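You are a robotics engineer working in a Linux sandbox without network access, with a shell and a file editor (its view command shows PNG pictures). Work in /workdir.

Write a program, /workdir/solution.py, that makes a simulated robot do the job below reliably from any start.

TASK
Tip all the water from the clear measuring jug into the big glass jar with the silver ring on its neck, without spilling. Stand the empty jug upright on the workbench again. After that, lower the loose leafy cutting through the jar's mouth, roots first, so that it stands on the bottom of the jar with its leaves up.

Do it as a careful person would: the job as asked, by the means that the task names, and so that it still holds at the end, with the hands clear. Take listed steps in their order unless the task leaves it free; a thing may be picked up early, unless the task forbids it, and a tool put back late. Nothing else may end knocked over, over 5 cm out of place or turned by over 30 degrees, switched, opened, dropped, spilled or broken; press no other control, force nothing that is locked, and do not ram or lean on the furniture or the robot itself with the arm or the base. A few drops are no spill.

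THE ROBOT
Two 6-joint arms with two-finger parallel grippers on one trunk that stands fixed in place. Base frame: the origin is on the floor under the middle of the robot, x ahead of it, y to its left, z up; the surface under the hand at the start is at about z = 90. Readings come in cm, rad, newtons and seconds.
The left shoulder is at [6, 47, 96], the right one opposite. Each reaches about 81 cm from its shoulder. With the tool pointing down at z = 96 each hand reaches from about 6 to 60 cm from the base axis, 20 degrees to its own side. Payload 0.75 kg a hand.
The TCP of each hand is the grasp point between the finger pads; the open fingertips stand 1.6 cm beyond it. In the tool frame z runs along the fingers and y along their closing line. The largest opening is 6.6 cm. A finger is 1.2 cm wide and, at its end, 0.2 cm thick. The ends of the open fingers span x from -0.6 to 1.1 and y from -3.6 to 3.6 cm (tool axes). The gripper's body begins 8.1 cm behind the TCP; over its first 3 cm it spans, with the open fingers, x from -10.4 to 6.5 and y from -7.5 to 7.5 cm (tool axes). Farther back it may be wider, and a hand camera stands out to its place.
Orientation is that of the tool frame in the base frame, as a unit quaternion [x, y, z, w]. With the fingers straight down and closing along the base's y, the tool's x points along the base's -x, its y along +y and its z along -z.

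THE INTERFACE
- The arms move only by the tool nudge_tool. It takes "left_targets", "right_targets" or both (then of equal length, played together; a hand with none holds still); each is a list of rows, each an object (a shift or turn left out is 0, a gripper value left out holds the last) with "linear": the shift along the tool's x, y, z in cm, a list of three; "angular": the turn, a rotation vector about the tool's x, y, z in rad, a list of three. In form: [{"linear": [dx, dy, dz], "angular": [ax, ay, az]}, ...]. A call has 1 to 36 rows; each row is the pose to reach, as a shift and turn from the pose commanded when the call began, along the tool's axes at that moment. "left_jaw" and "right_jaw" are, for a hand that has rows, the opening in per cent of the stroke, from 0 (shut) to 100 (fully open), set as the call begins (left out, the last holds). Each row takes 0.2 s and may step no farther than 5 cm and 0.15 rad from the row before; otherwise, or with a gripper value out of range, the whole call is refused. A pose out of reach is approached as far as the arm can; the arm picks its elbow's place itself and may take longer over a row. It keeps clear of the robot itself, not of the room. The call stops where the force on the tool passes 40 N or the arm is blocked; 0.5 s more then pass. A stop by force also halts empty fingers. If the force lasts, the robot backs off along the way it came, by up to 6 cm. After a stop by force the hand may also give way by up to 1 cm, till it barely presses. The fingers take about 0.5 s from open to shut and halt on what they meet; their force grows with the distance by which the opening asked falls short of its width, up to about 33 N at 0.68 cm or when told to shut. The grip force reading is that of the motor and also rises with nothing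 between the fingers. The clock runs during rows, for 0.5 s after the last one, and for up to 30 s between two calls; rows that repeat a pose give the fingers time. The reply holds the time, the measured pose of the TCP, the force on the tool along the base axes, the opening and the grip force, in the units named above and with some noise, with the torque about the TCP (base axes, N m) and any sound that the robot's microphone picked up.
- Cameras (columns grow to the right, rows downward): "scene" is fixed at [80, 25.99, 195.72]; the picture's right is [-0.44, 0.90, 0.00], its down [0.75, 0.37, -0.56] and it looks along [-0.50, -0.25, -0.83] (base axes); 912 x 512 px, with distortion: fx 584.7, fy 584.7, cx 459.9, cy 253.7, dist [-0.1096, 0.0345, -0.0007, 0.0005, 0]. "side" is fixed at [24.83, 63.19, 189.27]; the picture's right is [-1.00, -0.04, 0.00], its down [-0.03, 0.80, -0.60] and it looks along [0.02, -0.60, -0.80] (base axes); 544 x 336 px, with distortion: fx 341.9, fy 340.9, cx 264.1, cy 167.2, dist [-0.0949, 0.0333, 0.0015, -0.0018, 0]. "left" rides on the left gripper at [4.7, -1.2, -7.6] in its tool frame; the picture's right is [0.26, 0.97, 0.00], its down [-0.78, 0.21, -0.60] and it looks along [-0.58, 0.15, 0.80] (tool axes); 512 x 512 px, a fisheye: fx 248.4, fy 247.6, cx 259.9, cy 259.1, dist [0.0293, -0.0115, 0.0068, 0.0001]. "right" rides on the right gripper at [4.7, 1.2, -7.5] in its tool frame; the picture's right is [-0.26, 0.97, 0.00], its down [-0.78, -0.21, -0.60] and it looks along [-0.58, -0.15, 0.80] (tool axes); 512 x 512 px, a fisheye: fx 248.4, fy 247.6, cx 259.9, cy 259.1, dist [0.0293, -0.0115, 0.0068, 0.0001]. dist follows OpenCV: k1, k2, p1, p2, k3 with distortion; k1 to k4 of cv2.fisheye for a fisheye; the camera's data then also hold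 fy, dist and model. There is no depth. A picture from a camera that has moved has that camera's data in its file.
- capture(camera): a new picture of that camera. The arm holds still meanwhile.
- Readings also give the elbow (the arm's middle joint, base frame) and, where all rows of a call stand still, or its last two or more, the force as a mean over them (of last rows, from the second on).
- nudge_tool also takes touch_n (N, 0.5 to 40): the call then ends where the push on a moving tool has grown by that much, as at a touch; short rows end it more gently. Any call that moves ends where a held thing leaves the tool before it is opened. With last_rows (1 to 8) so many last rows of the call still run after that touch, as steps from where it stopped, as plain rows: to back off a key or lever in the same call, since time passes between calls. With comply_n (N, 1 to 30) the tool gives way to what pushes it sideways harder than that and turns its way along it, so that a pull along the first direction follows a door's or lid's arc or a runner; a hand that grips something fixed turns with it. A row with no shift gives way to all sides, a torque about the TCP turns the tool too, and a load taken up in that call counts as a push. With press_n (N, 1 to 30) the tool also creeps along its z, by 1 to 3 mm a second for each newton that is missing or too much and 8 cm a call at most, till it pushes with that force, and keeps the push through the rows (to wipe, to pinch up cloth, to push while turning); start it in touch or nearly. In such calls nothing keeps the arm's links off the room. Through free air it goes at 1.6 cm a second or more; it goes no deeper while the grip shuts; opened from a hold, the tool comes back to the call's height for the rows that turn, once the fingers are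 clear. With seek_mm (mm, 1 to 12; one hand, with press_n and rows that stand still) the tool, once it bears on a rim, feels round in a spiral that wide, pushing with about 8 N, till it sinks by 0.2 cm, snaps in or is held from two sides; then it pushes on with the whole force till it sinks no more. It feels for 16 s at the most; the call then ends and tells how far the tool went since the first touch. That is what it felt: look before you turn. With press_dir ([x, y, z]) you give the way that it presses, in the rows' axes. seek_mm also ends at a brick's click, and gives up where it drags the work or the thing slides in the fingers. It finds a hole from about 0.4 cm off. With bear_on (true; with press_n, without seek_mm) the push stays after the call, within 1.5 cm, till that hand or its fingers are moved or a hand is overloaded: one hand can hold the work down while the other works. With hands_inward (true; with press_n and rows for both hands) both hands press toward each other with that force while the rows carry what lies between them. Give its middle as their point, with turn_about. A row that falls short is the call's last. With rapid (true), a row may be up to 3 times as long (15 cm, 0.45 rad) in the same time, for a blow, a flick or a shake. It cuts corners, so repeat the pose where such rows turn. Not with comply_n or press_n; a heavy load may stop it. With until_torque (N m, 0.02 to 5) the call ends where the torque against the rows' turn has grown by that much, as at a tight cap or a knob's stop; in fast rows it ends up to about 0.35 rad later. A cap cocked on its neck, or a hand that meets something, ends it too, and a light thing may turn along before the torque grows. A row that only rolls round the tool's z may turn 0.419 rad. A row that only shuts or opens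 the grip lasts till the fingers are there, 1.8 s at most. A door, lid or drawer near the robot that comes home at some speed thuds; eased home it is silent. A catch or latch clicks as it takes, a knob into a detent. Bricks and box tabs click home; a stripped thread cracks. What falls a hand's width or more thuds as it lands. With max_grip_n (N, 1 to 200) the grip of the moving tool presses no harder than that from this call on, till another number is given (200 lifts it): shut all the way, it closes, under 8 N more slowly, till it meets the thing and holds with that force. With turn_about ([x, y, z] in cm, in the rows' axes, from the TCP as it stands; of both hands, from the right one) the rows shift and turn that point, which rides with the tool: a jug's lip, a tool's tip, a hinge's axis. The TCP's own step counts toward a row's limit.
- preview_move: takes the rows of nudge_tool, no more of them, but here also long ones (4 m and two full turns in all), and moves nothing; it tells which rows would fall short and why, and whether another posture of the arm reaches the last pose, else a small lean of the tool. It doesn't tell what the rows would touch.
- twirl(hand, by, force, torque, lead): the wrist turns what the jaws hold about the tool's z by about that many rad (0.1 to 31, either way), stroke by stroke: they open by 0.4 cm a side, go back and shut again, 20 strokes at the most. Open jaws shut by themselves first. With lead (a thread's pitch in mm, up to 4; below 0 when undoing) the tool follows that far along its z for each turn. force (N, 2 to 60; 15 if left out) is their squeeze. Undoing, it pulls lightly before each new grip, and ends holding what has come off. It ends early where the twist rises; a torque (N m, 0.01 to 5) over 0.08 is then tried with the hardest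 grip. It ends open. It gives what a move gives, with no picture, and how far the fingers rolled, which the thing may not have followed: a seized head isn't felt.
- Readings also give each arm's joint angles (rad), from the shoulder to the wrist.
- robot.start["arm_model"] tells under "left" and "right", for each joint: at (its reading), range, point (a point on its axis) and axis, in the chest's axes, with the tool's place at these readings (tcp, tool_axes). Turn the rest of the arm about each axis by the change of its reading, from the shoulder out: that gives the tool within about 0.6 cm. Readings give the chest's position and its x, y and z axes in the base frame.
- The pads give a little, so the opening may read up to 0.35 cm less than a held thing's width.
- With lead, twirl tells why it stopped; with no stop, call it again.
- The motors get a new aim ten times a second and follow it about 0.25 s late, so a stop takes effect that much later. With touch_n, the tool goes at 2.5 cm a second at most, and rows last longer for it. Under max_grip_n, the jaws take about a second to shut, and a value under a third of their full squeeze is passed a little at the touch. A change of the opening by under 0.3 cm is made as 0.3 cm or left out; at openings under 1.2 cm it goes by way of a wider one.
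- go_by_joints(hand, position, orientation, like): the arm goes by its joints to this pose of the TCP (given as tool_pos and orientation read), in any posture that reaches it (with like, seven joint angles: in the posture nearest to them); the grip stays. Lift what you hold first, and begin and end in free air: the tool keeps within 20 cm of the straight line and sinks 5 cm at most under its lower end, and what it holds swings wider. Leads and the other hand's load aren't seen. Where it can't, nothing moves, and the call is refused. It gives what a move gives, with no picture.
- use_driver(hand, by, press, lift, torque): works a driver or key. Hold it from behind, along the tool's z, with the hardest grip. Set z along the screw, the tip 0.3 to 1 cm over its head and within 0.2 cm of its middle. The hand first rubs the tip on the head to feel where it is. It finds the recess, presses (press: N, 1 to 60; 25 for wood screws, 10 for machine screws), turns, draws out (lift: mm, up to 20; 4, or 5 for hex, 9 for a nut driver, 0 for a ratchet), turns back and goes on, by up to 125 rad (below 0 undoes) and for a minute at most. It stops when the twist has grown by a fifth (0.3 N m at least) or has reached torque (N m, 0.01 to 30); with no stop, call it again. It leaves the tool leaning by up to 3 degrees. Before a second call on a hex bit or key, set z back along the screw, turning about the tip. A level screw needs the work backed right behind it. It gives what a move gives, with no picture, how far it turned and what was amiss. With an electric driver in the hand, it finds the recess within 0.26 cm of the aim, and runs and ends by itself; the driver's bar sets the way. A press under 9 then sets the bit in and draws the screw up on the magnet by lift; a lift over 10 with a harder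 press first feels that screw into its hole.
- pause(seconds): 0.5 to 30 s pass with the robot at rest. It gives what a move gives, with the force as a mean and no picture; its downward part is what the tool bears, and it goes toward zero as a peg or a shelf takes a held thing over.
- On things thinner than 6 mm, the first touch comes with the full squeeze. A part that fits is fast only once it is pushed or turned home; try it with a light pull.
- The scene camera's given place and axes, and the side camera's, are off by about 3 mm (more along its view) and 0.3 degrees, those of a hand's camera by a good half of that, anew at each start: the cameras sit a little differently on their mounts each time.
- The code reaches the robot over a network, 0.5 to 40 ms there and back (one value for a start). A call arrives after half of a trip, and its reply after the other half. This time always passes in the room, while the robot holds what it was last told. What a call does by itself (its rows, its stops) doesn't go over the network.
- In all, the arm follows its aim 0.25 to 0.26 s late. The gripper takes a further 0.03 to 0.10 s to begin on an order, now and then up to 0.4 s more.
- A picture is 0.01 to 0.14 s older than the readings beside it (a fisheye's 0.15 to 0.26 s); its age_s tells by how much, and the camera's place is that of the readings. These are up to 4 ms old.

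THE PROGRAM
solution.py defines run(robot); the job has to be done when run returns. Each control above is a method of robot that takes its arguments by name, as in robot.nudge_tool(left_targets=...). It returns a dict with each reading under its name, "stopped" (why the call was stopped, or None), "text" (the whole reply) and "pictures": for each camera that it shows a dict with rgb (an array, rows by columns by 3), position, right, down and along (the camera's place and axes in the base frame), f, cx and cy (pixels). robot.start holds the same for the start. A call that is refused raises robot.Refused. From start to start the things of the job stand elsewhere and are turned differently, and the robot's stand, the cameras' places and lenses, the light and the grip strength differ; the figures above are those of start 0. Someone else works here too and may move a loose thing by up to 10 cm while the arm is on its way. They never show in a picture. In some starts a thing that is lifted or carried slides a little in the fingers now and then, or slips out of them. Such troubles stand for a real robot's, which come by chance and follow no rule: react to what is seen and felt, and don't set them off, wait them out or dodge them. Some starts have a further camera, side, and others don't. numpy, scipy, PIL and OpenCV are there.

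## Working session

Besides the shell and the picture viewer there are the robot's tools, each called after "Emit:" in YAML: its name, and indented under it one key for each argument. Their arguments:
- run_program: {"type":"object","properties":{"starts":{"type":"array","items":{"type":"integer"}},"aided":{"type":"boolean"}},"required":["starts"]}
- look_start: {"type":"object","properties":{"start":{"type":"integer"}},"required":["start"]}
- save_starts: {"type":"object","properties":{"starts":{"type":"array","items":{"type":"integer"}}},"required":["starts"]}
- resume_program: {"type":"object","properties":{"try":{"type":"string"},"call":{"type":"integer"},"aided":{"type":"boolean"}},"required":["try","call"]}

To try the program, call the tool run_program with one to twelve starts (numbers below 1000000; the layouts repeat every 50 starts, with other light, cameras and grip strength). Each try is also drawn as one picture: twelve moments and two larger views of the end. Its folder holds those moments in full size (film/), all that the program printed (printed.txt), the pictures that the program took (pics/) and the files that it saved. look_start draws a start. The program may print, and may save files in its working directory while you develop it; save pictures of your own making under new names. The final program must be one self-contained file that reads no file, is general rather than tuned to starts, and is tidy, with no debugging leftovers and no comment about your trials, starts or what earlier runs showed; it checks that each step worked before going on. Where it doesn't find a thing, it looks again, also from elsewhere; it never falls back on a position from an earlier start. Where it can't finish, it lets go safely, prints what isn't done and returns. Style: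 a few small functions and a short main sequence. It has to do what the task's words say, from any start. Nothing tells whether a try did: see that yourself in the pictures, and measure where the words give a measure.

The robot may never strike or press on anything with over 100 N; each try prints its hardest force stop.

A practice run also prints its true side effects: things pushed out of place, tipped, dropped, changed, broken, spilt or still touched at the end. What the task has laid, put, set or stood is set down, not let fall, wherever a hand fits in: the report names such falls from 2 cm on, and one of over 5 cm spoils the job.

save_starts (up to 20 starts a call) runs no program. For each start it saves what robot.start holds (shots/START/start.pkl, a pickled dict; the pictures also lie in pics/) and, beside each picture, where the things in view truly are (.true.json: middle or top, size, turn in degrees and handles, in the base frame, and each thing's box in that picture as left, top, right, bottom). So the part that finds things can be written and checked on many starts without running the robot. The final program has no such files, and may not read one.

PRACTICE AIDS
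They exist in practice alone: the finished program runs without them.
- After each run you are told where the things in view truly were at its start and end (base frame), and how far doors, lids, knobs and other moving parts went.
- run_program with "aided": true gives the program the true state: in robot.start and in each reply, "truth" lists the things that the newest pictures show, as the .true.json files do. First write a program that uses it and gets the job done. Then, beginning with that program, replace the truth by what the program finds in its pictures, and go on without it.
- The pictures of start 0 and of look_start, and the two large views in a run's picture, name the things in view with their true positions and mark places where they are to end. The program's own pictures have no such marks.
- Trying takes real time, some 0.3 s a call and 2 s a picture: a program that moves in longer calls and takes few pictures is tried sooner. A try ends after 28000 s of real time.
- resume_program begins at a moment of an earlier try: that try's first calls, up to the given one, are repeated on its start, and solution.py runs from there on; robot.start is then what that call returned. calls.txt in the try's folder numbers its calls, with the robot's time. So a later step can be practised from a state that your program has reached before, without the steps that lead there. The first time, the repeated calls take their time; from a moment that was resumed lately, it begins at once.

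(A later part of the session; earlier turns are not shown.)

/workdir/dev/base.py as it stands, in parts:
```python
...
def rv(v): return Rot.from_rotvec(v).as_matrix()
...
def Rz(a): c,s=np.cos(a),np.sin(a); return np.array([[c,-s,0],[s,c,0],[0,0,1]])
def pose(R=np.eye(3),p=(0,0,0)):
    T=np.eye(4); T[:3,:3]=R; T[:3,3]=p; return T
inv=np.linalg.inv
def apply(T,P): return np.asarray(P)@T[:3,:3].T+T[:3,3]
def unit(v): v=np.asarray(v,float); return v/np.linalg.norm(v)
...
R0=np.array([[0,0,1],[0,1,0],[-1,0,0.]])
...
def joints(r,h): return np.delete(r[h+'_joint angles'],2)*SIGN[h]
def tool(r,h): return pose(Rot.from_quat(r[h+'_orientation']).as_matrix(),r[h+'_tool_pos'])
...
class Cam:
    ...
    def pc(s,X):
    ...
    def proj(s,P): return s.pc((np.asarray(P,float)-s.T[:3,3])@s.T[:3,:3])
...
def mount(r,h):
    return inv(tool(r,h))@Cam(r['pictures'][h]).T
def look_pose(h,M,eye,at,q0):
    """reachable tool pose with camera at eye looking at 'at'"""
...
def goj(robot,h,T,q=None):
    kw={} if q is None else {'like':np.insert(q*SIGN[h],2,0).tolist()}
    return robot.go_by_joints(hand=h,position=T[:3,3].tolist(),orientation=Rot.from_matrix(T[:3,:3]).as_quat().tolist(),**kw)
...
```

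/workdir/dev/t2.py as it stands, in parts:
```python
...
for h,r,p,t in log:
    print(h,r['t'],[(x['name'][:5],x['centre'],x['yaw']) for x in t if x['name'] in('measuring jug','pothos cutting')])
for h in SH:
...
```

View /workdir/pics/left.png

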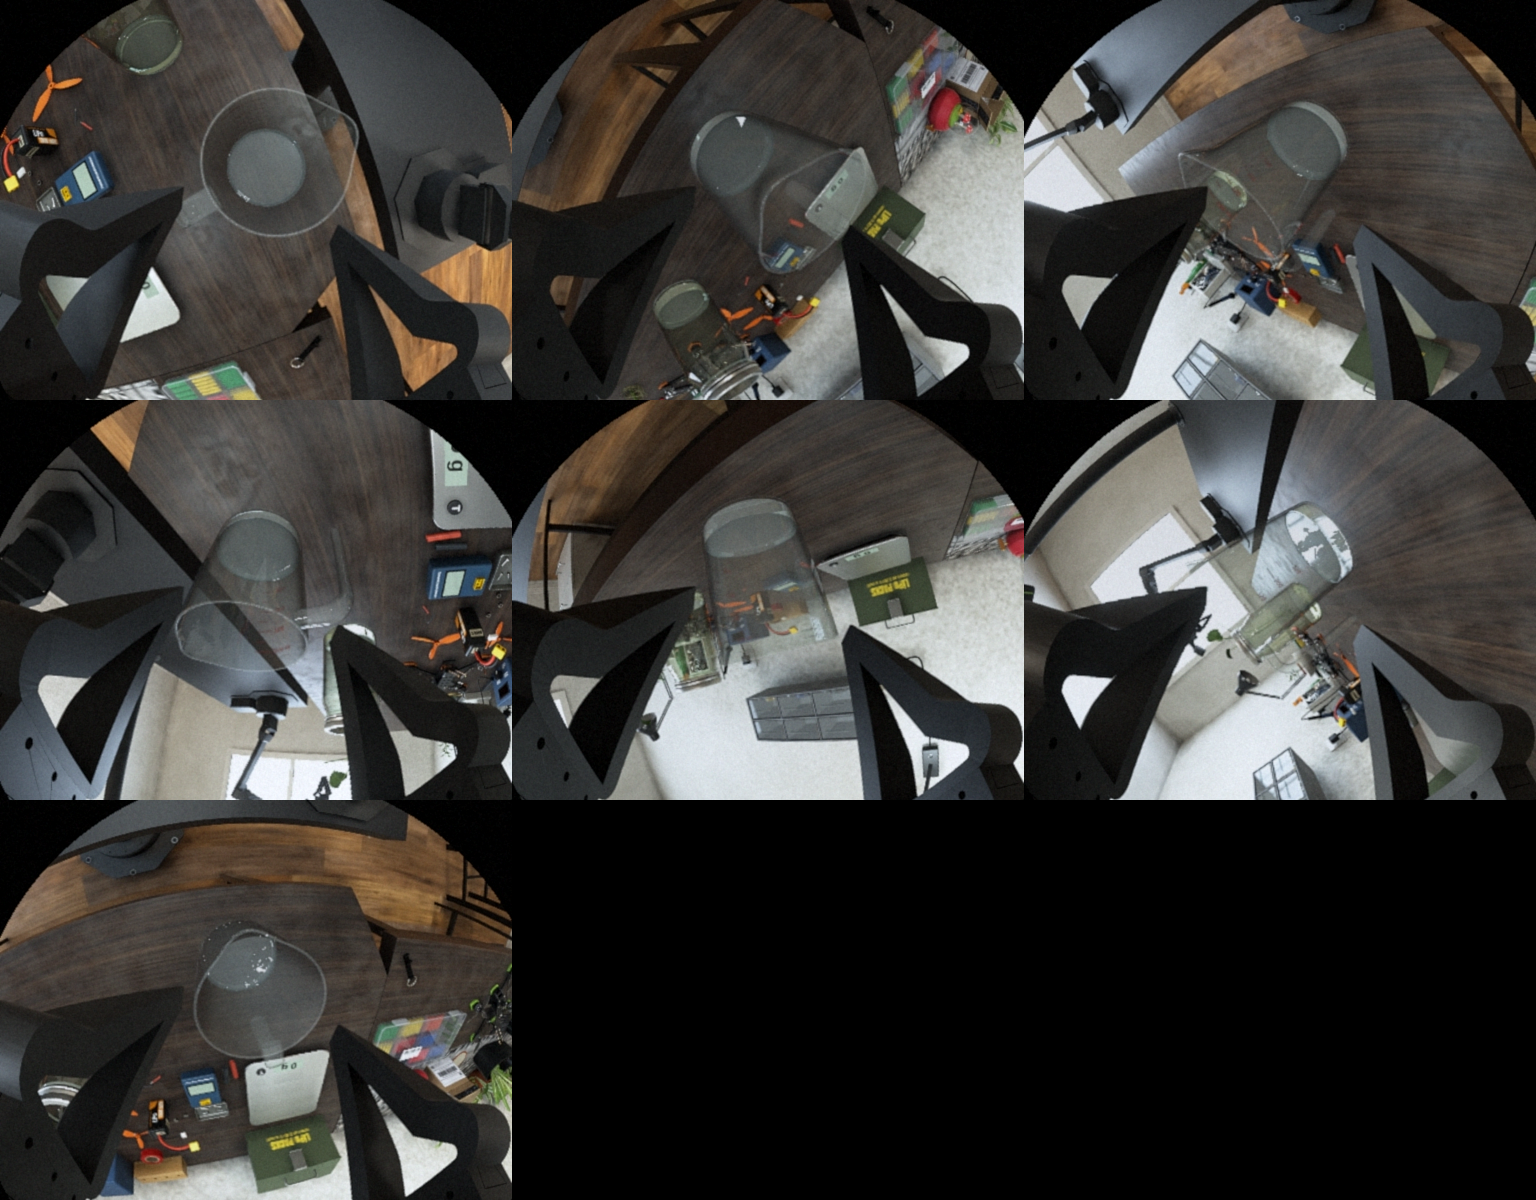

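View /workdir/pics/right.png

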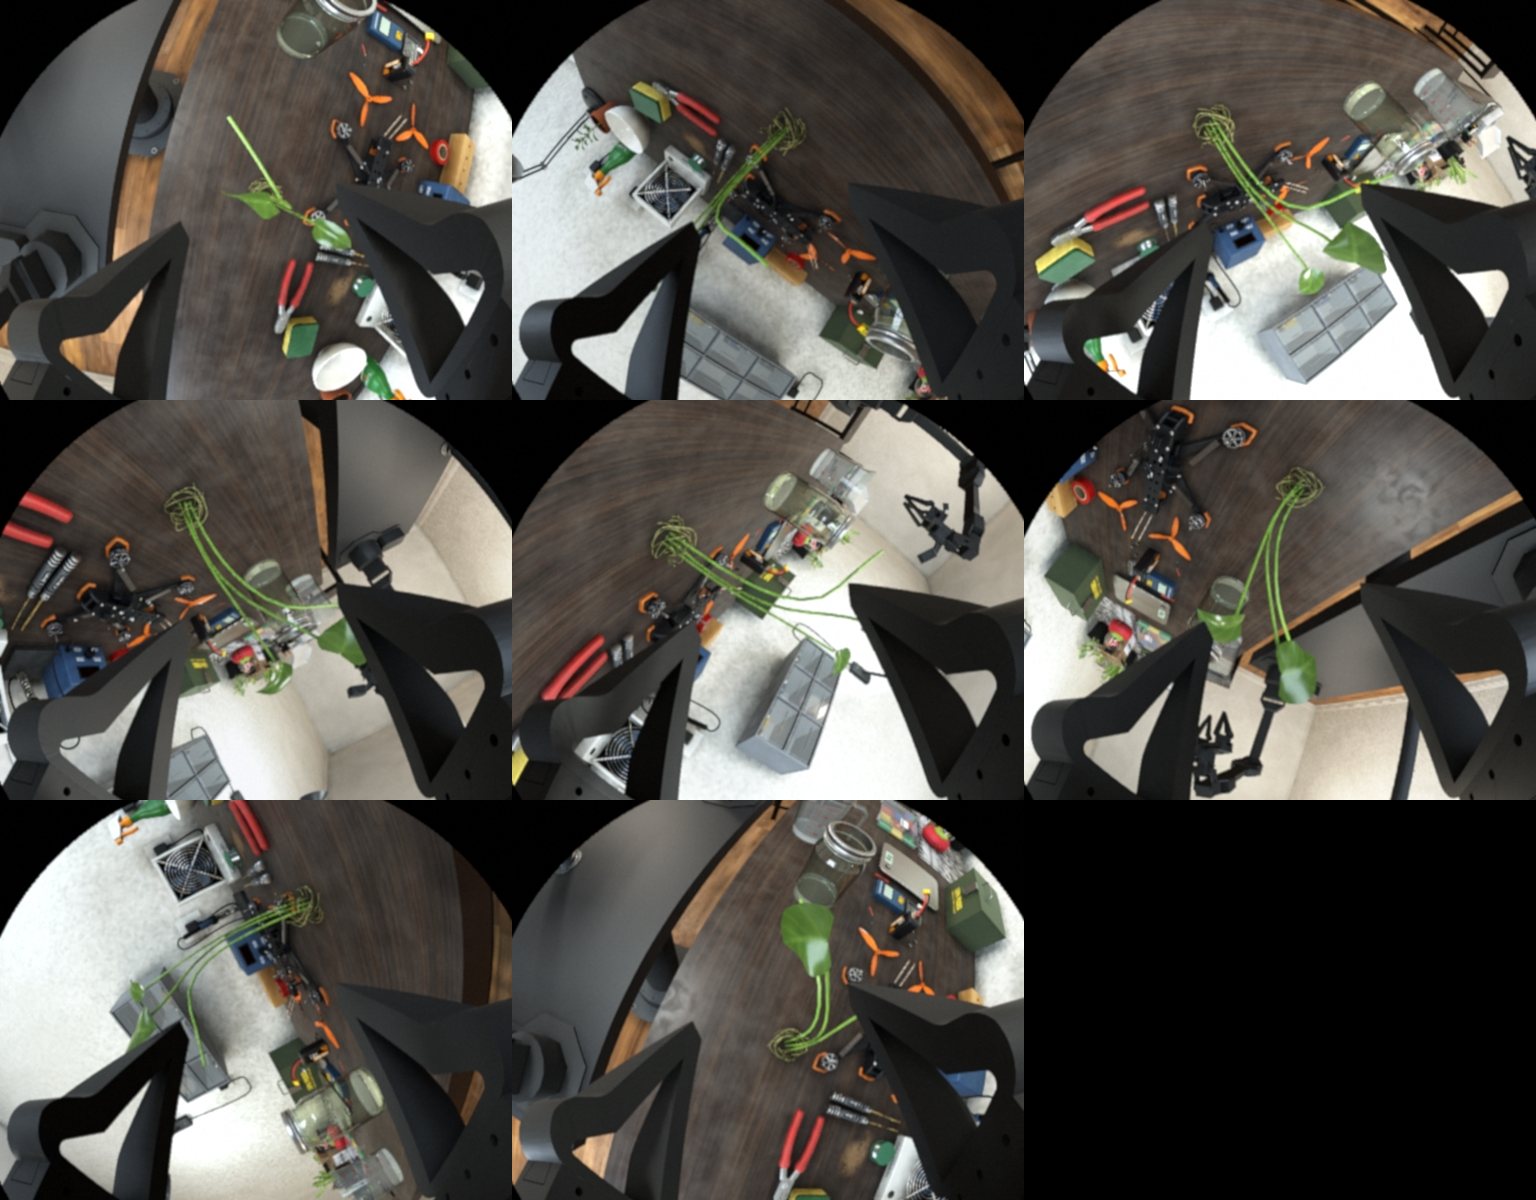

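```bash
cd /workdir/dev; cat > data.py <<'E'
from base import *
import glob,os
def truth(s):
    T={}
    for f in glob.glob(f'/workdir/shots/{s}/pics/*.true.json'):
        for t in json.load(open(f))['things']: T[t['name']]=t
    return T
def start(s): return pickle.load(open(f'/workdir/shots/{s}/start.pkl','rb'))
def tpose(t): return pose(Rz(t['yaw']*D),[t['centre'][0],t['centre'][1],t['foot_top_z'][0]])
def sample(im,uv): 
    sh=uv.shape[:-1]; uv=uv.reshape(-1,2)
    return ndi.map_coordinates(im,[uv[:,1],uv[:,0]],order=1,mode='nearest').reshape(sh)
def zoom(cam,curves,S=500,pad=12,gain=1.0,dots=True,box=None):
    uv=[cam.proj(c) for c in curves]; a=np.vstack(uv); lo,hi=a.min(0),a.max(0); c=(lo+hi)/2; h=(hi-lo).max()/2+pad; k=S/(2*h)
    M=np.array([[k,0,-(c[0]-h)*k],[0,k,-(c[1]-h)*k]])
    o=cv2.warpAffine(np.ascontiguousarray(cam.rgb[...,::-1]),M,(S,S),flags=cv2.INTER_CUBIC)
    o=np.clip(o*float(gain),0,255).astype(np.uint8)
    if dots:
      for u in uv:
        for p in (u-(c-h))*k: cv2.circle(o,(int(round(p[0]*16)),int(round(p[1]*16))),16,(0,0,255),-1,cv2.LINE_AA,4)
    return o
def sheet(ims,n,name):
    ims=list(ims)
    while len(ims)%n: ims.append(ims[0]*0)
    cv2.imwrite('/workdir/pics/'+name+'.png',np.vstack([np.hstack(ims[i:i+n]) for i in range(0,len(ims),n)]))
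E
cat > fitjug.py <<'E'
from data import *
ph=np.linspace(-np.pi,np.pi,120,endpoint=False)
knots=np.array([0,6,12,18,25,33,45,60,90,180])*D
def rim(m):
    r=np.interp(abs(ph),knots,np.r_[m[1:9],m[8],m[8]]); z=np.interp(abs(ph),knots,np.r_[m[9:14],[m[14]]*5])
    return np.c_[-r*np.cos(ph)-m[0],r*np.sin(ph),z]
m=np.array([1.25,7.3,7.1,6.8,6.5,6.2,6.0,5.9,5.9,14.3,14.3,14.3,14.3,14.3,14.4])
V=[]
for s in range(30):
    d=start(s); T=truth(s)
    for c in('scene','side'): V.append([Cam(d['pictures'][c]),tpose(T['measuring jug']),np.zeros(6),np.array([.3,.3,.3,.005,.005,.005])])
for h,r,p,t in pickle.load(open('../runs/004_start13/log.pkl','rb'))[:7]:
    V.append([Cam(p),tpose([x for x in t if x['name']=='measuring jug'][0]),np.zeros(6),np.array([.5,.5,.5,.06,.06,.06])])
def pr(v,P,e=None):
    e=v[2] if e is None else e; c=v[0]
    return c.pc(apply(inv(c.T@pose(rv(e[3:]),e[:3]))@v[1],P))
def normals(uv):
    t=np.roll(uv,-1,0)-np.roll(uv,1,0); t/=np.linalg.norm(t,axis=1)[:,None]; return t[:,::-1]*[1,-1]
def resp(g,uv,n,d=2.0): return sample(g,uv)-np.maximum(sample(g,uv+d*n),sample(g,uv-d*n))
for v in V:
    g=cv2.GaussianBlur(np.log(v[0].rgb.mean(2)+15).astype(np.float32),(0,0),0.7); v.append(g)
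    uv=pr(v,rim(m)); n=normals(uv); R=40 if v[0].fish else 8
    S=np.stack(np.meshgrid(np.arange(-R,R+1),np.arange(-R,R+1)),-1).reshape(-1,2)
    sc=np.clip(resp(g,uv[None]+S[:,None],n[None],3),-.03,.1).mean(1); b=S[sc.argmax()]
    v[2]=least_squares(lambda e:np.r_[(pr(v,rim(m),e)-uv-b).ravel()*.2,e/v[3]],np.zeros(6)).x; v.append(sc.max())
print(np.round([v[5] for v in V],3))
V=[v for v in V if v[5]>0.02]
for it,W in enumerate((4,3,2,2,1.5,1.5)):
    O=[]
    for v in V:
        uv=pr(v,rim(m)); n=normals(uv); s=np.arange(-W,W+.01,.25)
        r=resp(v[4],uv[:,None]+s[None,:,None]*n[:,None],n[:,None]); b=r.argmax(1); w=np.clip(r.max(1)/.08,0,1)*(b>0)*(b<len(s)-1)
        O.append((uv+s[b][:,None]*n,n,w))
    def f(x):
        P=rim(x[:15]); return np.concatenate([np.r_[((pr(v,P,e)-o[0])*o[1]).sum(1)*o[2]/.4,e/v[3]] for v,o,e in zip(V,O,x[15:].reshape(-1,6))])
    from scipy.sparse import lil_matrix
    J=lil_matrix((126*len(V),15+6*len(V)),dtype=int); J[:,:15]=1
    for i in range(len(V)): J[126*i:126*i+126,15+6*i:21+6*i]=1
    x=least_squares(f,np.r_[m,np.ravel([v[2] for v in V])],jac_sparsity=J,loss='soft_l1',x_scale='jac',max_nfev=15).x
    m=x[:15]
    for v,e in zip(V,x[15:].reshape(-1,6)): v[2]=e
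    print(np.round(m,2))
for v in V:
    if v[0].fish: print(np.round(v[2][:3],2),np.round(v[2][3:]/D,1))
print(np.std([v[2] for v in V if not v[0].fish],0),np.mean([v[2] for v in V if not v[0].fish],0))
for v in V: v[0].T=inv(v[1]@pose(p=[-m[0],0,0]))@v[0].T@pose(rv(v[2][3:]),v[2][:3])
pickle.dump([v[0] for v in V],open('jugviews.pkl','wb'))
E
time python3 fitjug.py
```

```text
[0.075 0.046 0.063 0.027 0.056 0.012 0.072 0.074 0.079 0.032 0.071 0.015
 0.082 0.057 0.081 0.053 0.046 0.019 0.066 0.024 0.068 0.009 0.047 0.028
 0.056 0.035 0.079 0.033 0.06  0.007 0.066 0.033 0.053 0.053 0.04  0.029
 0.063 0.027 0.075 0.022 0.036 0.051 0.073 0.019 0.041 0.061 0.077 0.006
 0.028 0.022 0.065 0.037 0.054 0.027 0.05  0.019 0.046 0.024 0.041 0.046
 0.089 0.032 0.035 0.045 0.02  0.001 0.083]
[ 1.52  6.98  6.83  6.53  6.21  5.96  5.86  5.83  5.81 15.72 15.74 15.74
 15.74 15.75 15.77]
[ 1.52  6.98  6.83  6.51  6.2   5.95  5.85  5.82  5.81 15.79 15.8  15.8
 15.81 15.79 15.82]
[ 1.51  6.98  6.82  6.51  6.2   5.95  5.84  5.81  5.8  15.79 15.81 15.79
 15.8  15.79 15.82]
[ 1.52  6.97  6.82  6.51  6.19  5.95  5.85  5.81  5.8  15.79 15.8  15.79
 15.8  15.79 15.81]
[ 1.52  6.97  6.82  6.51  6.19  5.95  5.84  5.82  5.81 15.77 15.78 15.77
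 15.78 15.77 15.79]
[ 1.52  6.98  6.83  6.51  6.2   5.95  5.85  5.82  5.81 15.76 15.76 15.76
 15.76 15.75 15.77]
[ 0.15  0.23 -1.02] [-0.5 -0.2  1. ]
[ 1.13  1.03 -0.4 ] [ 0.2 -0.4  1. ]
[-0.66  0.78 -0.09] [ 0.5 -1.1  1.8]
[-0.    1.22 -0.41] [ 0.5 -1.   0. ]
[0.27 1.59 0.07] [5.6 8.2 2.5]
[ 0.51  0.72 -0.72] [-0.6 -0.3  1.9]
[0.1774327  0.28173681 0.5726996  0.00420271 0.00331241 0.00341179] [5.70296050e-02 1.01363377e-01 6.39615675e-02 7.01081429e-03
 1.15866117e-05 6.49844147e-04]
real	0m15.284s
user	0m14.544s
sys	0m0.667s
```

```bash
cd /workdir/dev; cat > t3.py <<'E'
from data import *
ph=np.linspace(-np.pi,np.pi,40,endpoint=False)
def circ(r,z,x=0): return np.c_[x+r*np.cos(ph),r*np.sin(ph),z+0*ph]
ims=[]
for s in (7,13,16,29):
    d=start(s); T=truth(s); c=Cam(d['pictures']['scene'])
    J=tpose(T['measuring jug']); ims.append(zoom(c,[apply(J,circ(5.85,14.5,-1.4)),apply(J,circ(4.7,0,-1.4)),apply(J,[[8.1,0,8],[8.65,0,14.5]])],400,gain=1.6))
for s in (7,13,16,29):
    d=start(s); T=truth(s); c=Cam(d['pictures']['scene'])
    J=tpose(T['big mason jar']); ims.append(zoom(c,[apply(J,circ(4.,17.4)),apply(J,circ(4.9,0))],400,gain=1.6))
sheet(ims,4,'a')
E
python3 t3.py
```

```text
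(no output)
```

View /workdir/pics/a.png

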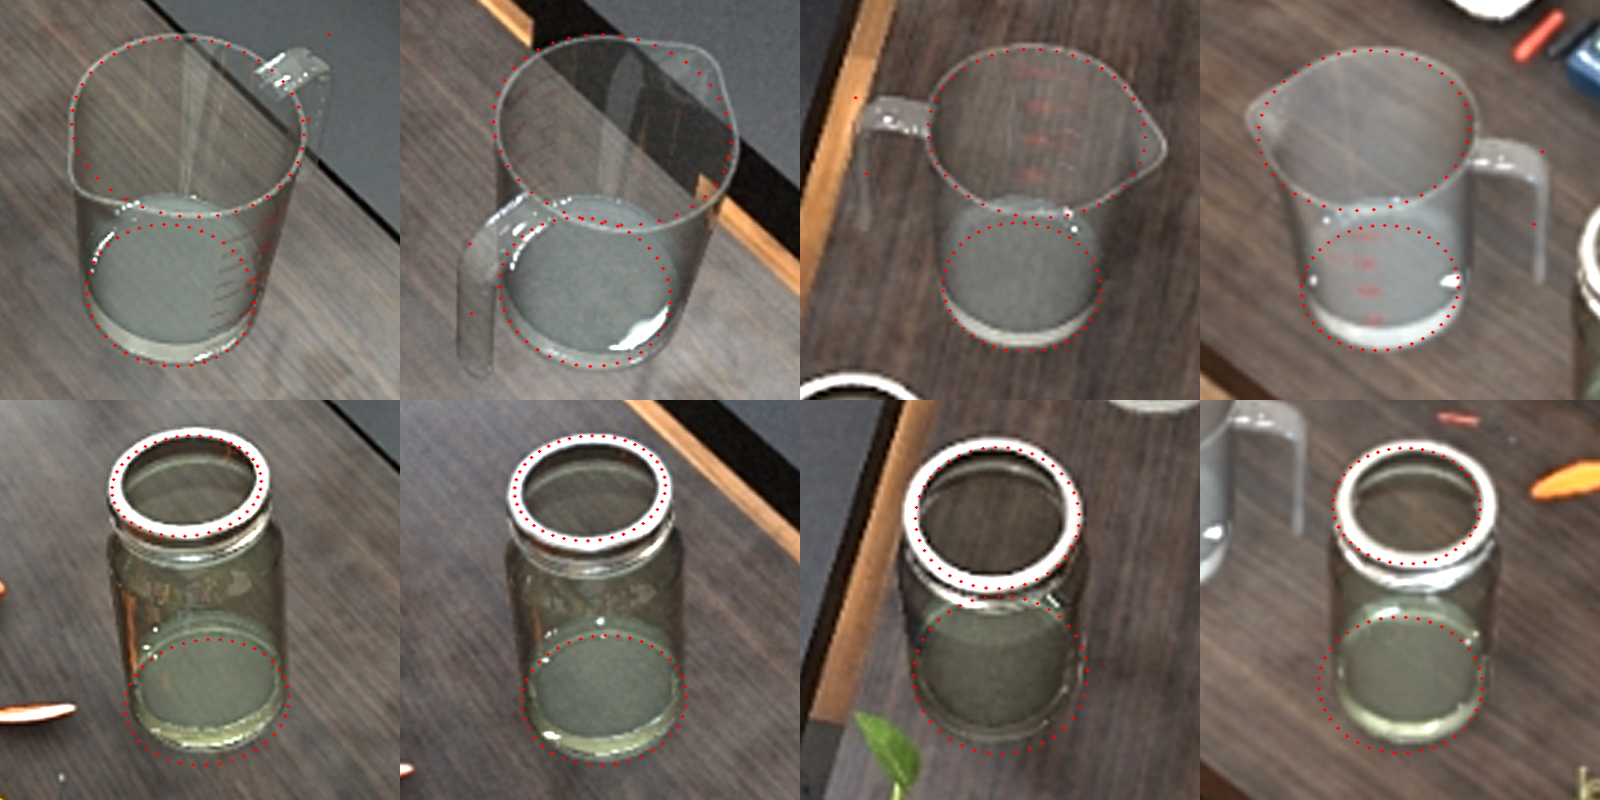

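```bash
cd /workdir/dev; sed -i 's/z=np.interp(abs(ph),knots,np.r_\[m\[9:14\],\[m\[14\]\]\*5\])/z=14.45+np.interp(abs(ph),knots,np.r_[m[9:14]-14.3,[0]*5])/; s/\*o\[2\]\/.4,e/*o[2]\/1.0,e/' fitjug.py; python3 fitjug.py | tail -10
cat > t4.py <<'E'
from data import *
V=pickle.load(open('jugviews.pkl','rb'))
def avg(P,sel):
    A=0;W=0
    for c in V:
        d=unit(c.T[:3,3]-[8,0,10]); w=sel(d,c)
        if w<=0: continue
        g=np.log(c.rgb.mean(2)+15).astype(np.float32); im=sample(g,c.proj(P)); im=np.clip(im-cv2.GaussianBlur(im,(0,0),40),-.2,.25)
        A=A+w*im;W+=w
    return np.clip(128+A/W*700,0,255).astype(np.uint8)
k=30
def grid(im,x0,z0):
    im=cv2.cvtColor(im,cv2.COLOR_GRAY2BGR)
    for i in range(0,im.shape[1]//k+1):
        for j in range(0,im.shape[0]//k+1): cv2.circle(im,(i*k,j*k),1,(0,0,255),-1)
    for i in range(0,im.shape[1]//k,2): cv2.putText(im,str(x0+i),(i*k,12),0,.4,(0,255,255))
    for j in range(0,im.shape[0]//k,2): cv2.putText(im,str(z0-j),(0,j*k),0,.4,(0,255,255))
    return im
X,Z=np.meshgrid(np.arange(-9*k,12*k)/k,16-np.arange(17*k)/k)
a=grid(avg(np.stack([X,0*X,Z],-1),lambda d,c:(abs(d[1])>.45)*d[1]**2),-9,16)
X,Y=np.meshgrid(np.arange(-9*k,12*k)/k,8-np.arange(17*k)/k)
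b=grid(avg(np.stack([X,Y,0*X+13.5],-1),lambda d,c:(d[2]>.8)),-9,8)
Y,Z=np.meshgrid(np.arange(-5*k,5*k)/k,16-np.arange(17*k)/k)
c=grid(avg(np.stack([0*Y+9.8,Y,Z],-1),lambda d,c:(d[0]>.3)),-5,16)
cv2.imwrite('../pics/a.png',np.hstack([a,b,c]))
E
python3 t4.py
```

```text
[ 1.5   7.05  6.9   6.57  6.25  6.01  5.9   5.87  5.86 14.27 14.29 14.29
 14.3  14.28 14.4 ]
[ 0.02 -0.04  0.12] [-0.3 -0.1  1. ]
[0.27 0.06 0.18] [-0.2 -0.3  1. ]
[ 0.04 -0.22  0.15] [ 0.4 -0.7  1.7]
[ 0.16  0.05 -0.04] [ 0.5 -0.9  0. ]
[0.23 0.25 0.06] [-0.2  4.9  0.8]
[ 0.18 -0.16  0.02] [-0.6 -0.2  1.9]
[0.08216666 0.10531379 0.15858827 0.00221874 0.00229845 0.00076493] [ 2.56006559e-02  9.33296599e-02 -1.17269424e-04 -9.76543116e-05
  4.84844159e-04  1.65439119e-04]
```

View /workdir/pics/a.png

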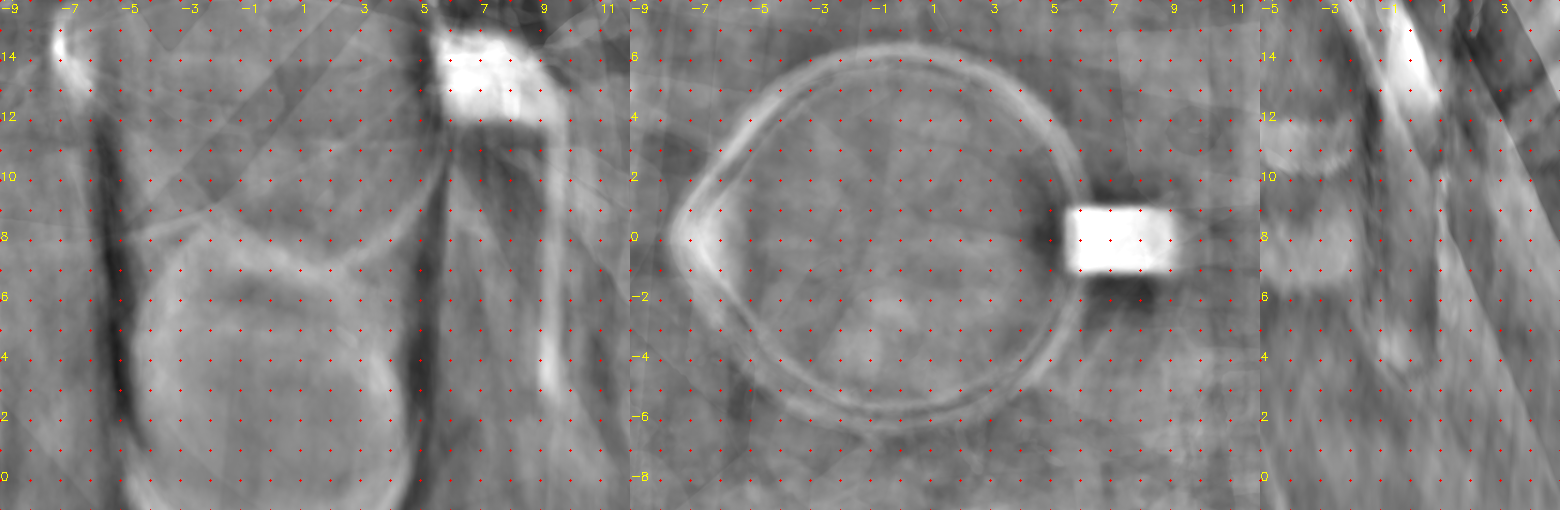

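```bash
cd /workdir/dev; cat > t5.py <<'E'
from data import *
def green(rgb):
    f=cv2.GaussianBlur(rgb.astype(np.float32),(0,0),.7)
    return (f[...,1]-.5*f[...,0]-.5*f[...,2])/(f.mean(2)+25)
k=4
G=np.stack(np.meshgrid(np.arange(-9*k,9*k)/k,np.arange(-7*k,7*k)/k,np.arange(29*k)/k,indexing='ij'),-1)
A=0
for s in range(30):
    d=start(s); T=tpose(truth(s)['pothos cutting'])
    for c in('scene','side'):
        c=Cam(d['pictures'][c]); g=cv2.dilate(green(c.rgb),np.ones((2,2)))
        A=A+np.clip(sample(g,c.proj(apply(T,G))),0,.2)
A/=60; np.save('vox.npy',A)
def grid(im,x0,z0,k=24):
    im=cv2.resize(np.clip(im*1500,0,255).astype(np.uint8),None,fx=6,fy=6,interpolation=cv2.INTER_CUBIC)
    im=cv2.cvtColor(im,cv2.COLOR_GRAY2BGR)
    for i in range(0,im.shape[1]//k+1):
        for j in range(0,im.shape[0]//k+1): cv2.circle(im,(i*k,j*k),1,(0,0,255),-1)
    for i in range(0,im.shape[1]//k,2): cv2.putText(im,str(x0+i),(i*k,12),0,.4,(0,255,255))
    for j in range(0,im.shape[0]//k,2): cv2.putText(im,str(z0-j),(0,j*k),0,.4,(0,255,255))
    return im
a=grid(A.max(1).T[::-1],-9,29); b=grid(A.max(0).T[::-1],-7,29); c=grid(A.max(2).T[::-1],-9,7)
cv2.imwrite('../pics/a.png',np.hstack([a,b,np.vstack([c,np.zeros((a.shape[0]-c.shape[0],c.shape[1],3),np.uint8)])]))
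for z in range(2,28,1):
    S=A[:,:,z*k]; m=(S==ndi.maximum_filter(S,3))&(S>.075)
    print(z,[(float(G[i,j,0,0]),float(G[i,j,0,1]),round(float(S[i,j]),2)) for i,j in zip(*np.nonzero(m))])
E
python3 t5.py
```

```text
2 [(4.5, 2.0, 0.18)]
3 [(5.0, 2.0, 0.19)]
4 [(5.0, 2.0, 0.18)]
5 [(5.0, 2.25, 0.18)]
6 [(5.0, 2.25, 0.17)]
7 [(5.25, 2.25, 0.17)]
8 [(5.25, 2.25, 0.17)]
9 [(4.25, 2.0, 0.16), (5.25, 2.25, 0.17)]
10 [(4.25, 2.0, 0.16), (5.0, 2.25, 0.17)]
11 [(4.0, 1.75, 0.16), (5.0, 2.25, 0.16)]
12 [(1.75, 3.5, 0.08), (5.0, 2.0, 0.17)]
13 [(1.25, 3.25, 0.08), (5.0, 2.0, 0.16)]
14 [(0.25, 3.75, 0.08), (3.5, 1.25, 0.15), (4.75, 1.75, 0.16)]
15 [(3.0, 1.25, 0.15), (4.5, 1.75, 0.16)]
16 [(2.75, 1.0, 0.15), (3.75, 1.5, 0.15)]
17 [(2.5, 0.75, 0.15), (3.25, 1.25, 0.15), (4.75, 1.75, 0.13)]
18 [(-3.75, 1.25, 0.08), (-2.25, 1.25, 0.08), (-1.5, 1.25, 0.08), (2.25, 0.5, 0.15), (2.75, 0.75, 0.15), (4.75, 1.75, 0.13)]
19 [(0.25, 0.0, 0.15), (2.25, 0.5, 0.15), (4.5, 1.75, 0.13)]
20 [(-4.5, -0.75, 0.16), (-2.0, -0.25, 0.16), (1.75, 0.0, 0.14), (4.5, 1.5, 0.13)]
21 [(-6.75, -1.0, 0.16), (-5.75, -0.75, 0.16), (-2.0, 0.0, 0.14), (1.25, -0.25, 0.15), (4.5, 1.5, 0.12)]
22 [(-6.75, -1.0, 0.13), (-5.5, -0.5, 0.13), (-2.5, -1.75, 0.09), (-2.0, 0.0, 0.1), (-1.25, 1.0, 0.1), (-0.75, -2.5, 0.1), (-0.5, -4.5, 0.09), (0.5, 1.75, 0.08), (0.75, -0.75, 0.15), (1.0, -4.25, 0.08), (3.5, 3.75, 0.08), (4.5, 1.5, 0.13)]
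23 [(-6.25, 0.25, 0.09), (-4.75, 0.0, 0.09), (-4.5, 0.75, 0.09), (-4.0, -2.5, 0.08), (-3.25, -2.25, 0.08), (-1.25, -3.75, 0.16), (0.0, -3.25, 0.16), (0.25, -1.25, 0.16), (0.5, -2.0, 0.15), (4.25, 1.25, 0.14)]
24 [(-0.5, -3.5, 0.19), (4.5, 0.75, 0.17)]
25 [(-0.5, -3.0, 0.19), (4.5, 1.25, 0.18)]
26 [(-1.75, -3.75, 0.19), (4.75, 1.75, 0.16)]
27 [(-2.0, -3.75, 0.19), (-1.75, -3.25, 0.19), (2.5, 0.0, 0.08), (5.25, 1.5, 0.11)]
```

View /workdir/pics/a.png

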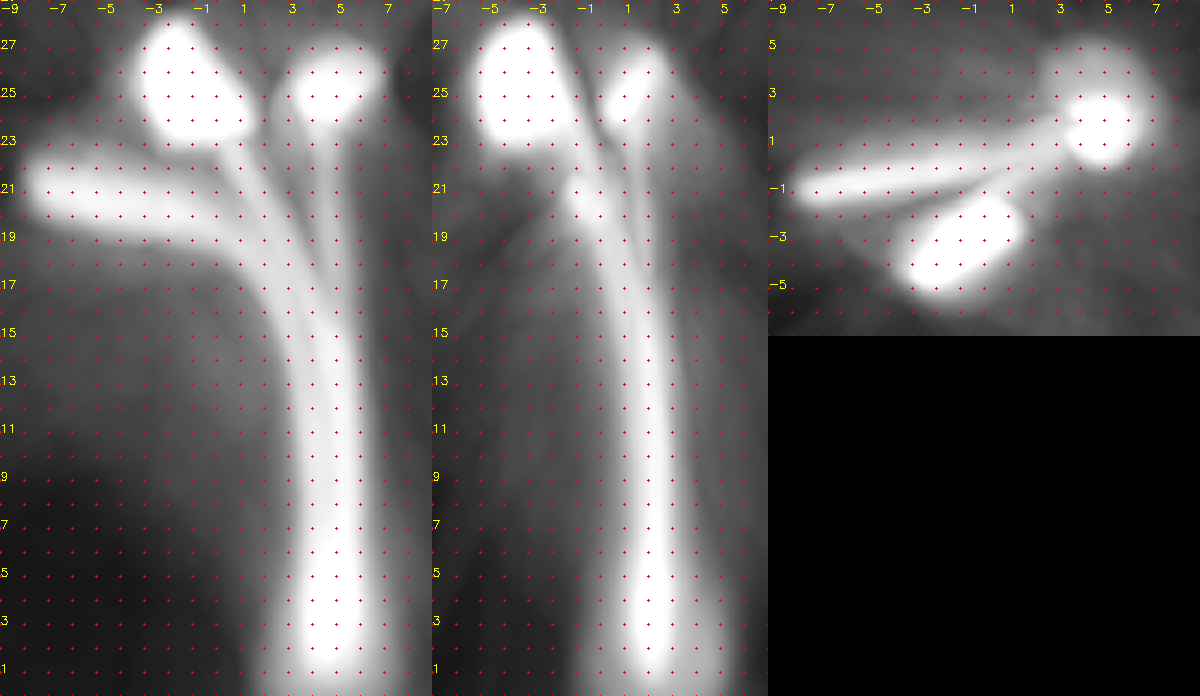

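```bash
cd /workdir/dev; cat > fitcut.py <<'E'
from data import *
from scipy.interpolate import CubicSpline
from scipy.sparse import lil_matrix
def green(rgb,s=.7):
    f=cv2.GaussianBlur(rgb.astype(np.float32),(0,0),s)
    return (f[...,1]-.5*f[...,0]-.5*f[...,2])/(ndi.uniform_filter(f.mean(2),7)+25)
K=[np.array([[4.6,2,2.5],[5.2,2.2,7],[5.2,2.1,12],[4.8,1.8,17],[4.5,1.5,21],[4.3,1.3,23.5]]),
   np.array([[4.9,2.2,2.5],[5.2,2.3,7],[5.0,2.1,12],[3.8,1.5,16],[2.2,.5,19],[.3,-1.25,23]]),
   np.array([[4.2,2,2.5],[4.3,2,7],[3.9,1.7,12],[2.7,1,16],[1.6,.4,18.3],[0,0,19.5],[-3.5,-.5,20.2],[-7.7,-1.1,21.1]])]
ns=[len(k) for k in K]; N=30
B=[]
for k in K:
    t=np.r_[0,np.cumsum(np.linalg.norm(np.diff(k,axis=0),axis=1))]; B.append(CubicSpline(t,np.eye(len(k)),bc_type='natural')(np.linspace(0,t[-1],N)))
def curves(m):
    ks=np.split(m.reshape(-1,3),np.cumsum(ns)[:-1]); return np.vstack([b@k for b,k in zip(B,ks)])
m0=np.vstack(K).ravel(); m=m0.copy()
V=[]
for s in range(30):
    d=start(s); T=truth(s)
    for c in('scene',): V.append([Cam(d['pictures'][c]),tpose(T['pothos cutting']),np.zeros(6),np.array([.3,.3,.3,.005,.005,.005])])
for h,r,p,t in pickle.load(open('../runs/004_start13/log.pkl','rb'))[7:]:
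    V.append([Cam(p),tpose([x for x in t if x['name']=='pothos cutting'][0]),np.zeros(6),np.array([.3,.3,.3,.05,.05,.05])])
def pr(v,P,e=None):
    e=v[2] if e is None else e; c=v[0]
    return c.pc(apply(inv(c.T@pose(rv(e[3:]),e[:3]))@v[1],P))
def normals(uv):
    t=np.gradient(uv.reshape(3,N,2),axis=1).reshape(-1,2); t/=np.linalg.norm(t,axis=1)[:,None]; return t[:,::-1]*[1,-1]
def resp(g,uv,n,d=2.0): return sample(g,uv)-.5*(sample(g,uv+d*n)+sample(g,uv-d*n))
for v in V:
    g=green(v[0].rgb,1.0 if v[0].fish else .6); v.append(g); P=curves(m)
    best=(-1,)
    for roll in (np.arange(-4,4.1,1)*D if v[0].fish else [0]):
        uv=pr(v,P,np.r_[0,0,0,0,0,roll]); n=normals(uv); R=30 if v[0].fish else 8
        S=np.stack(np.meshgrid(np.arange(-R,R+1),np.arange(-R,R+1)),-1).reshape(-1,2)
        sc=np.clip(resp(g,uv[None]+S[:,None],n[None],4),-.03,.15).mean(1)
        if sc.max()>best[0]: best=(sc.max(),uv+S[sc.argmax()])
    v[2]=least_squares(lambda e:np.r_[(pr(v,P,e)-best[1]).ravel()*.2,e/v[3]],np.zeros(6)).x; v.append(best[0])
print(np.round([v[5] for v in V],2))
M=len(m)
for it,W in enumerate((3,3,3,2,2,2,1.5,1.5,1.5,1.5)):
    O=[]
    for v in V:
        uv=pr(v,curves(m)); n=normals(uv); s=np.arange(-W,W+.01,.25)*(1.5 if v[0].fish else .7)
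        r=resp(v[4],uv[:,None]+s[None,:,None]*n[:,None],n[:,None],3 if v[0].fish else 2); b=r.argmax(1); w=np.clip(r.max(1)/.08,0,1)*(b>0)*(b<len(s)-1)
        O.append((uv+s[b][:,None]*n,n,w))
    def f(x):
        P=curves(x[:M]); return np.r_[np.concatenate([np.r_[((pr(v,P,e)-o[0])*o[1]).sum(1)*o[2]/1.,e/v[3]] for v,o,e in zip(V,O,x[M:].reshape(-1,6))]),(x[:M]-m0)/.3]
    L=3*N+6
    J=lil_matrix((L*len(V)+M,M+6*len(V)),dtype=int); J[:,:M]=1
    for i in range(len(V)): J[L*i:L*i+L,M+6*i:M+6+6*i]=1
    x=least_squares(f,np.r_[m,np.ravel([v[2] for v in V])],jac_sparsity=J,loss='soft_l1',x_scale='jac',max_nfev=10).x
    m=x[:M]
    for v,e in zip(V,x[M:].reshape(-1,6)): v[2]=e
print([np.round(k,2).tolist() for k in np.split(m.reshape(-1,3),np.cumsum(ns)[:-1])])
for v in V:
    if v[0].fish: print(np.round(v[2][:3],2),np.round(v[2][3:]/D,1))
for v in V: v[0].T=inv(v[1])@v[0].T@pose(rv(v[2][3:]),v[2][:3])
pickle.dump(([v[0] for v in V],curves(m)),open('cutviews.pkl','wb'))
ph=np.linspace(0,2*np.pi,30)
sheet([zoom(v[0],[curves(m)[::2]]+[np.c_[4.7+3*np.cos(ph),2.1+3*np.sin(ph),0*ph]],420,gain=1.3) for v in V[-8:]],4,'a')
E
time python3 fitcut.py
```

```text
[0.14 0.05 0.12 0.12 0.1  0.06 0.07 0.12 0.08 0.15 0.05 0.13 0.12 0.07
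 0.12 0.12 0.14 0.14 0.09 0.06 0.08 0.14 0.09 0.12 0.11 0.15 0.09 0.11
 0.07 0.15 0.1  0.1  0.1  0.12 0.09 0.12 0.08 0.11]
[[[5.28, 2.05, 2.47], [5.26, 2.23, 7.12], [5.19, 2.13, 11.91], [4.93, 1.68, 16.78], [4.42, 1.46, 21.01], [4.21, 1.25, 23.5]], [[5.31, 2.1, 2.49], [5.25, 2.21, 7.07], [5.02, 2.17, 11.93], [3.8, 1.39, 16.48], [2.43, 0.51, 19.26], [0.4, -1.1, 23.09]], [[3.88, 2.07, 2.5], [3.94, 2.1, 7.0], [3.68, 1.67, 11.93], [2.76, 0.82, 16.08], [1.46, 0.31, 18.21], [0.04, -0.04, 19.29], [-3.48, -0.52, 20.22], [-7.66, -1.16, 21.23]]]
[ 0.54 -0.71 -0.11] [ 0.1 -1.4  3.4]
[-0.03  0.55 -0.02] [1.7 1.6 3.5]
[-0.12 -0.06  0.12] [-4.4 -0.6  5.5]
[ 0.04  0.03 -0.04] [-3.7 -2.3  2. ]
[-0.01  0.05  0.03] [-4.2 -3.   2.9]
[0.54 0.33 0.19] [-1.1 -5.   1.2]
[0.29 0.01 0.11] [0.6 0.1 6.9]
[ 0.13  0.27 -0.06] [1.5 0.5 4.9]
real	0m28.982s
user	0m28.400s
sys	0m0.772s
```

View /workdir/pics/a.png

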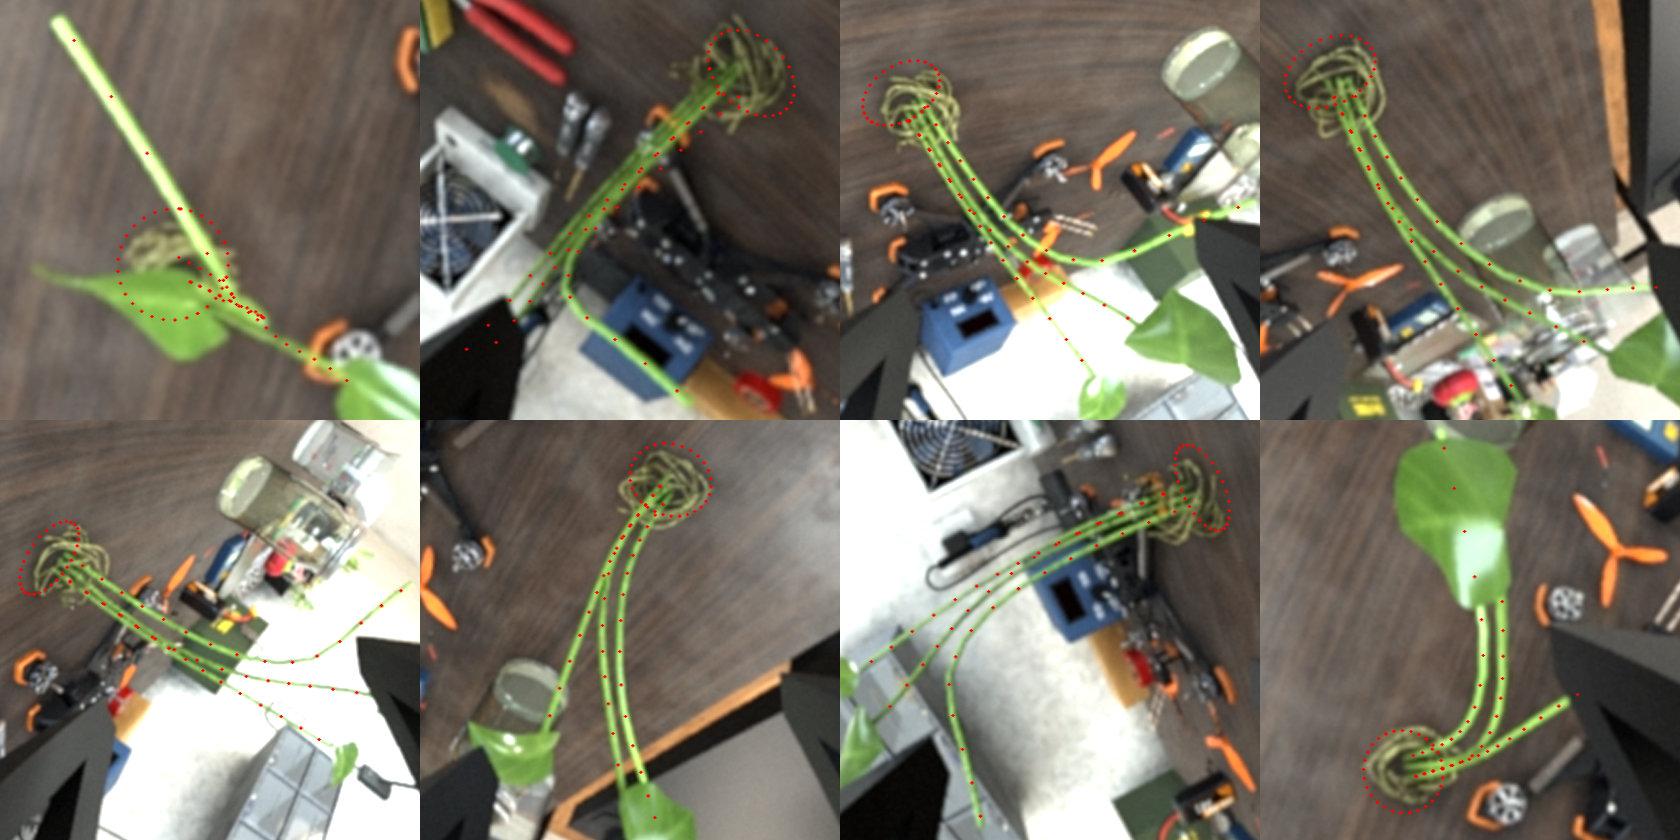

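```bash
cd /workdir/dev; cat > e2.py <<'E'
def run(robot):
    s=robot.start; log=[]
    M=mount(s,'right')
    T0=pose(Rz(-60*D)@R0,[32,8,128])
    for roll,jaw in ((0,100),(90,100),(90,0),(-90,40)):
        T=T0@pose(Rz(roll*D))
        r=goj(robot,'left',T); r=robot.nudge_tool(left_targets=[{}]*3,left_jaw=jaw)
        c=apply(T,[0,0,-8])
        if not log:
            eye=c+30*unit([-.866,-.5,0])
            L=look_pose('right',M,eye,c,joints(s,'right')); print(L)
            goj(robot,'right',pose(tool(s,'right')[:3,:3],[20,-40,130]))
            goj(robot,'right',*L)
        r=robot.pause(seconds=.6)
        log.append((r,robot.capture(camera='right')['pictures']['right'],robot.capture(camera='left')['pictures']['left']))
    pickle.dump(log,open('log.pkl','wb'))
E
cat base.py e2.py > ../solution.py
```

```text
(no output)
```

Emit:
run_program:
  starts: [4]

```text
start 4: the program crashed; ended at 4 s after 3 calls; force stops 0; side effects: none; picture: runs/005_start4/film.png
truly, at the start (base frame, cm): measuring jug middle [46.6, 26.8, 97.2], turned -92.0 degrees; big mason jar middle [40.5, -2.7, 98.7], turned 100.0 degrees; workbench top top [68.5, -28.0, 90.0], turned -90.0 degrees; pothos cutting middle [41.1, -38.7, 103.9], turned 164.0 degrees; mason jar top [40.5, -2.7, 90.4], turned 100.0 degrees; bottle opener middle [45.5, 50.4, 90.6], turned -146.0 degrees; case clip middle [57.8, 52.1, 91.3], turned to -0.0 degrees (shut 0.0, open 90.0); 4 mm heat-shrink tube middle [60.8, 47.6, 90.7], turned -90.0 degrees; 4 mm heat-shrink tube middle [61.0, 48.1, 90.7], turned -90.0 degrees; 4 mm heat-shrink tube middle [60.8, 50.5, 90.7], turned -90.0 degrees; 4 mm heat-shrink tube middle [60.7, 50.9, 90.7], turned -90.0 degrees; 4 mm heat-shrink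 tube middle [60.9, 50.1, 90.7], turned -89.0 degrees; 4 mm heat-shrink tube middle [61.1, 48.5, 90.7], turned -90.0 degrees; 4 mm heat-shrink tube middle [61.0, 48.9, 90.7], turned -90.0 degrees; 4 mm heat-shrink tube middle [61.0, 49.7, 90.7], turned -90.0 degrees; 4 mm heat-shrink tube middle [61.1, 49.3, 90.7], turned -90.0 degrees
truly, at the end (base frame, cm): measuring jug middle [46.6, 26.8, 97.2], turned -92.0 degrees; big mason jar middle [40.5, -2.7, 98.7], turned 100.0 degrees; workbench top top [68.5, -28.0, 90.0], turned -90.0 degrees; pothos cutting middle [41.1, -38.7, 103.9], turned 164.0 degrees; mason jar top [40.5, -2.7, 90.4], turned 100.0 degrees; jar ring middle [40.5, -2.7, 106.6], turned 100.0 degrees; pliers middle [61.4, -54.1, 90.8], turned -90.0 degrees; second drone motor middle [61.7, -36.2, 91.9], turned to -0.0 degrees (shut 0.0, open 360.0)
truly, parts that move: case clip turns from 0 (shut) to 90 (open) degrees: -0 at the start, -0 to -0 on the way, -0 at the end; second drone motor turns from 0 (shut) to 360 (open) degrees: -0 at the start, -0 to -0 on the way, -0 at the end
(array([[-1.18489802e-01, -5.48449958e-01,  8.27745619e-01,
         9.49037153e+00],
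       [-3.74704288e-01,  7.96682297e-01,  4.74229916e-01,
         4.33820274e+00],
       [-9.19541659e-01, -2.53968424e-01, -2.99905279e-01,
         1.30403789e+02],
       [ 0.00000000e+00,  0.00000000e+00,  0.00000000e+00,
         1.00000000e+00]]), array([ 1.87272373,  0.45321082,  0.55382193, -1.1982862 ,  1.55639499,
        0.70120389]))
Traceback (most recent call last):
  File "solution.py", line 88, in run
    goj(robot,'right',pose(tool(s,'right')[:3,:3],[20,-40,130]))
    ~~~^^^^^^^^^^^^^^^^^^^^^^^^^^^^^^^^^^^^^^^^^^^^^^^^^^^^^^^^^
  File "solution.py", line 74, in goj
    return robot.go_by_joints(hand=h,position=T[:3,3].tolist(),orientation=Rot.from_matrix(T[:3,:3]).as_quat().tolist(),**kw)
           ~~~~~~~~~~~~~~~~~~^^^^^^^^^^^^^^^^^^^^^^^^^^^^^^^^^^^^^^^^^^^^^^^^^^^^^^^^^^^^^^^^^^^^^^^^^^^^^^^^^^^^^^^^^^^^^^^^
Refused: it found no way there; nothing moved
```

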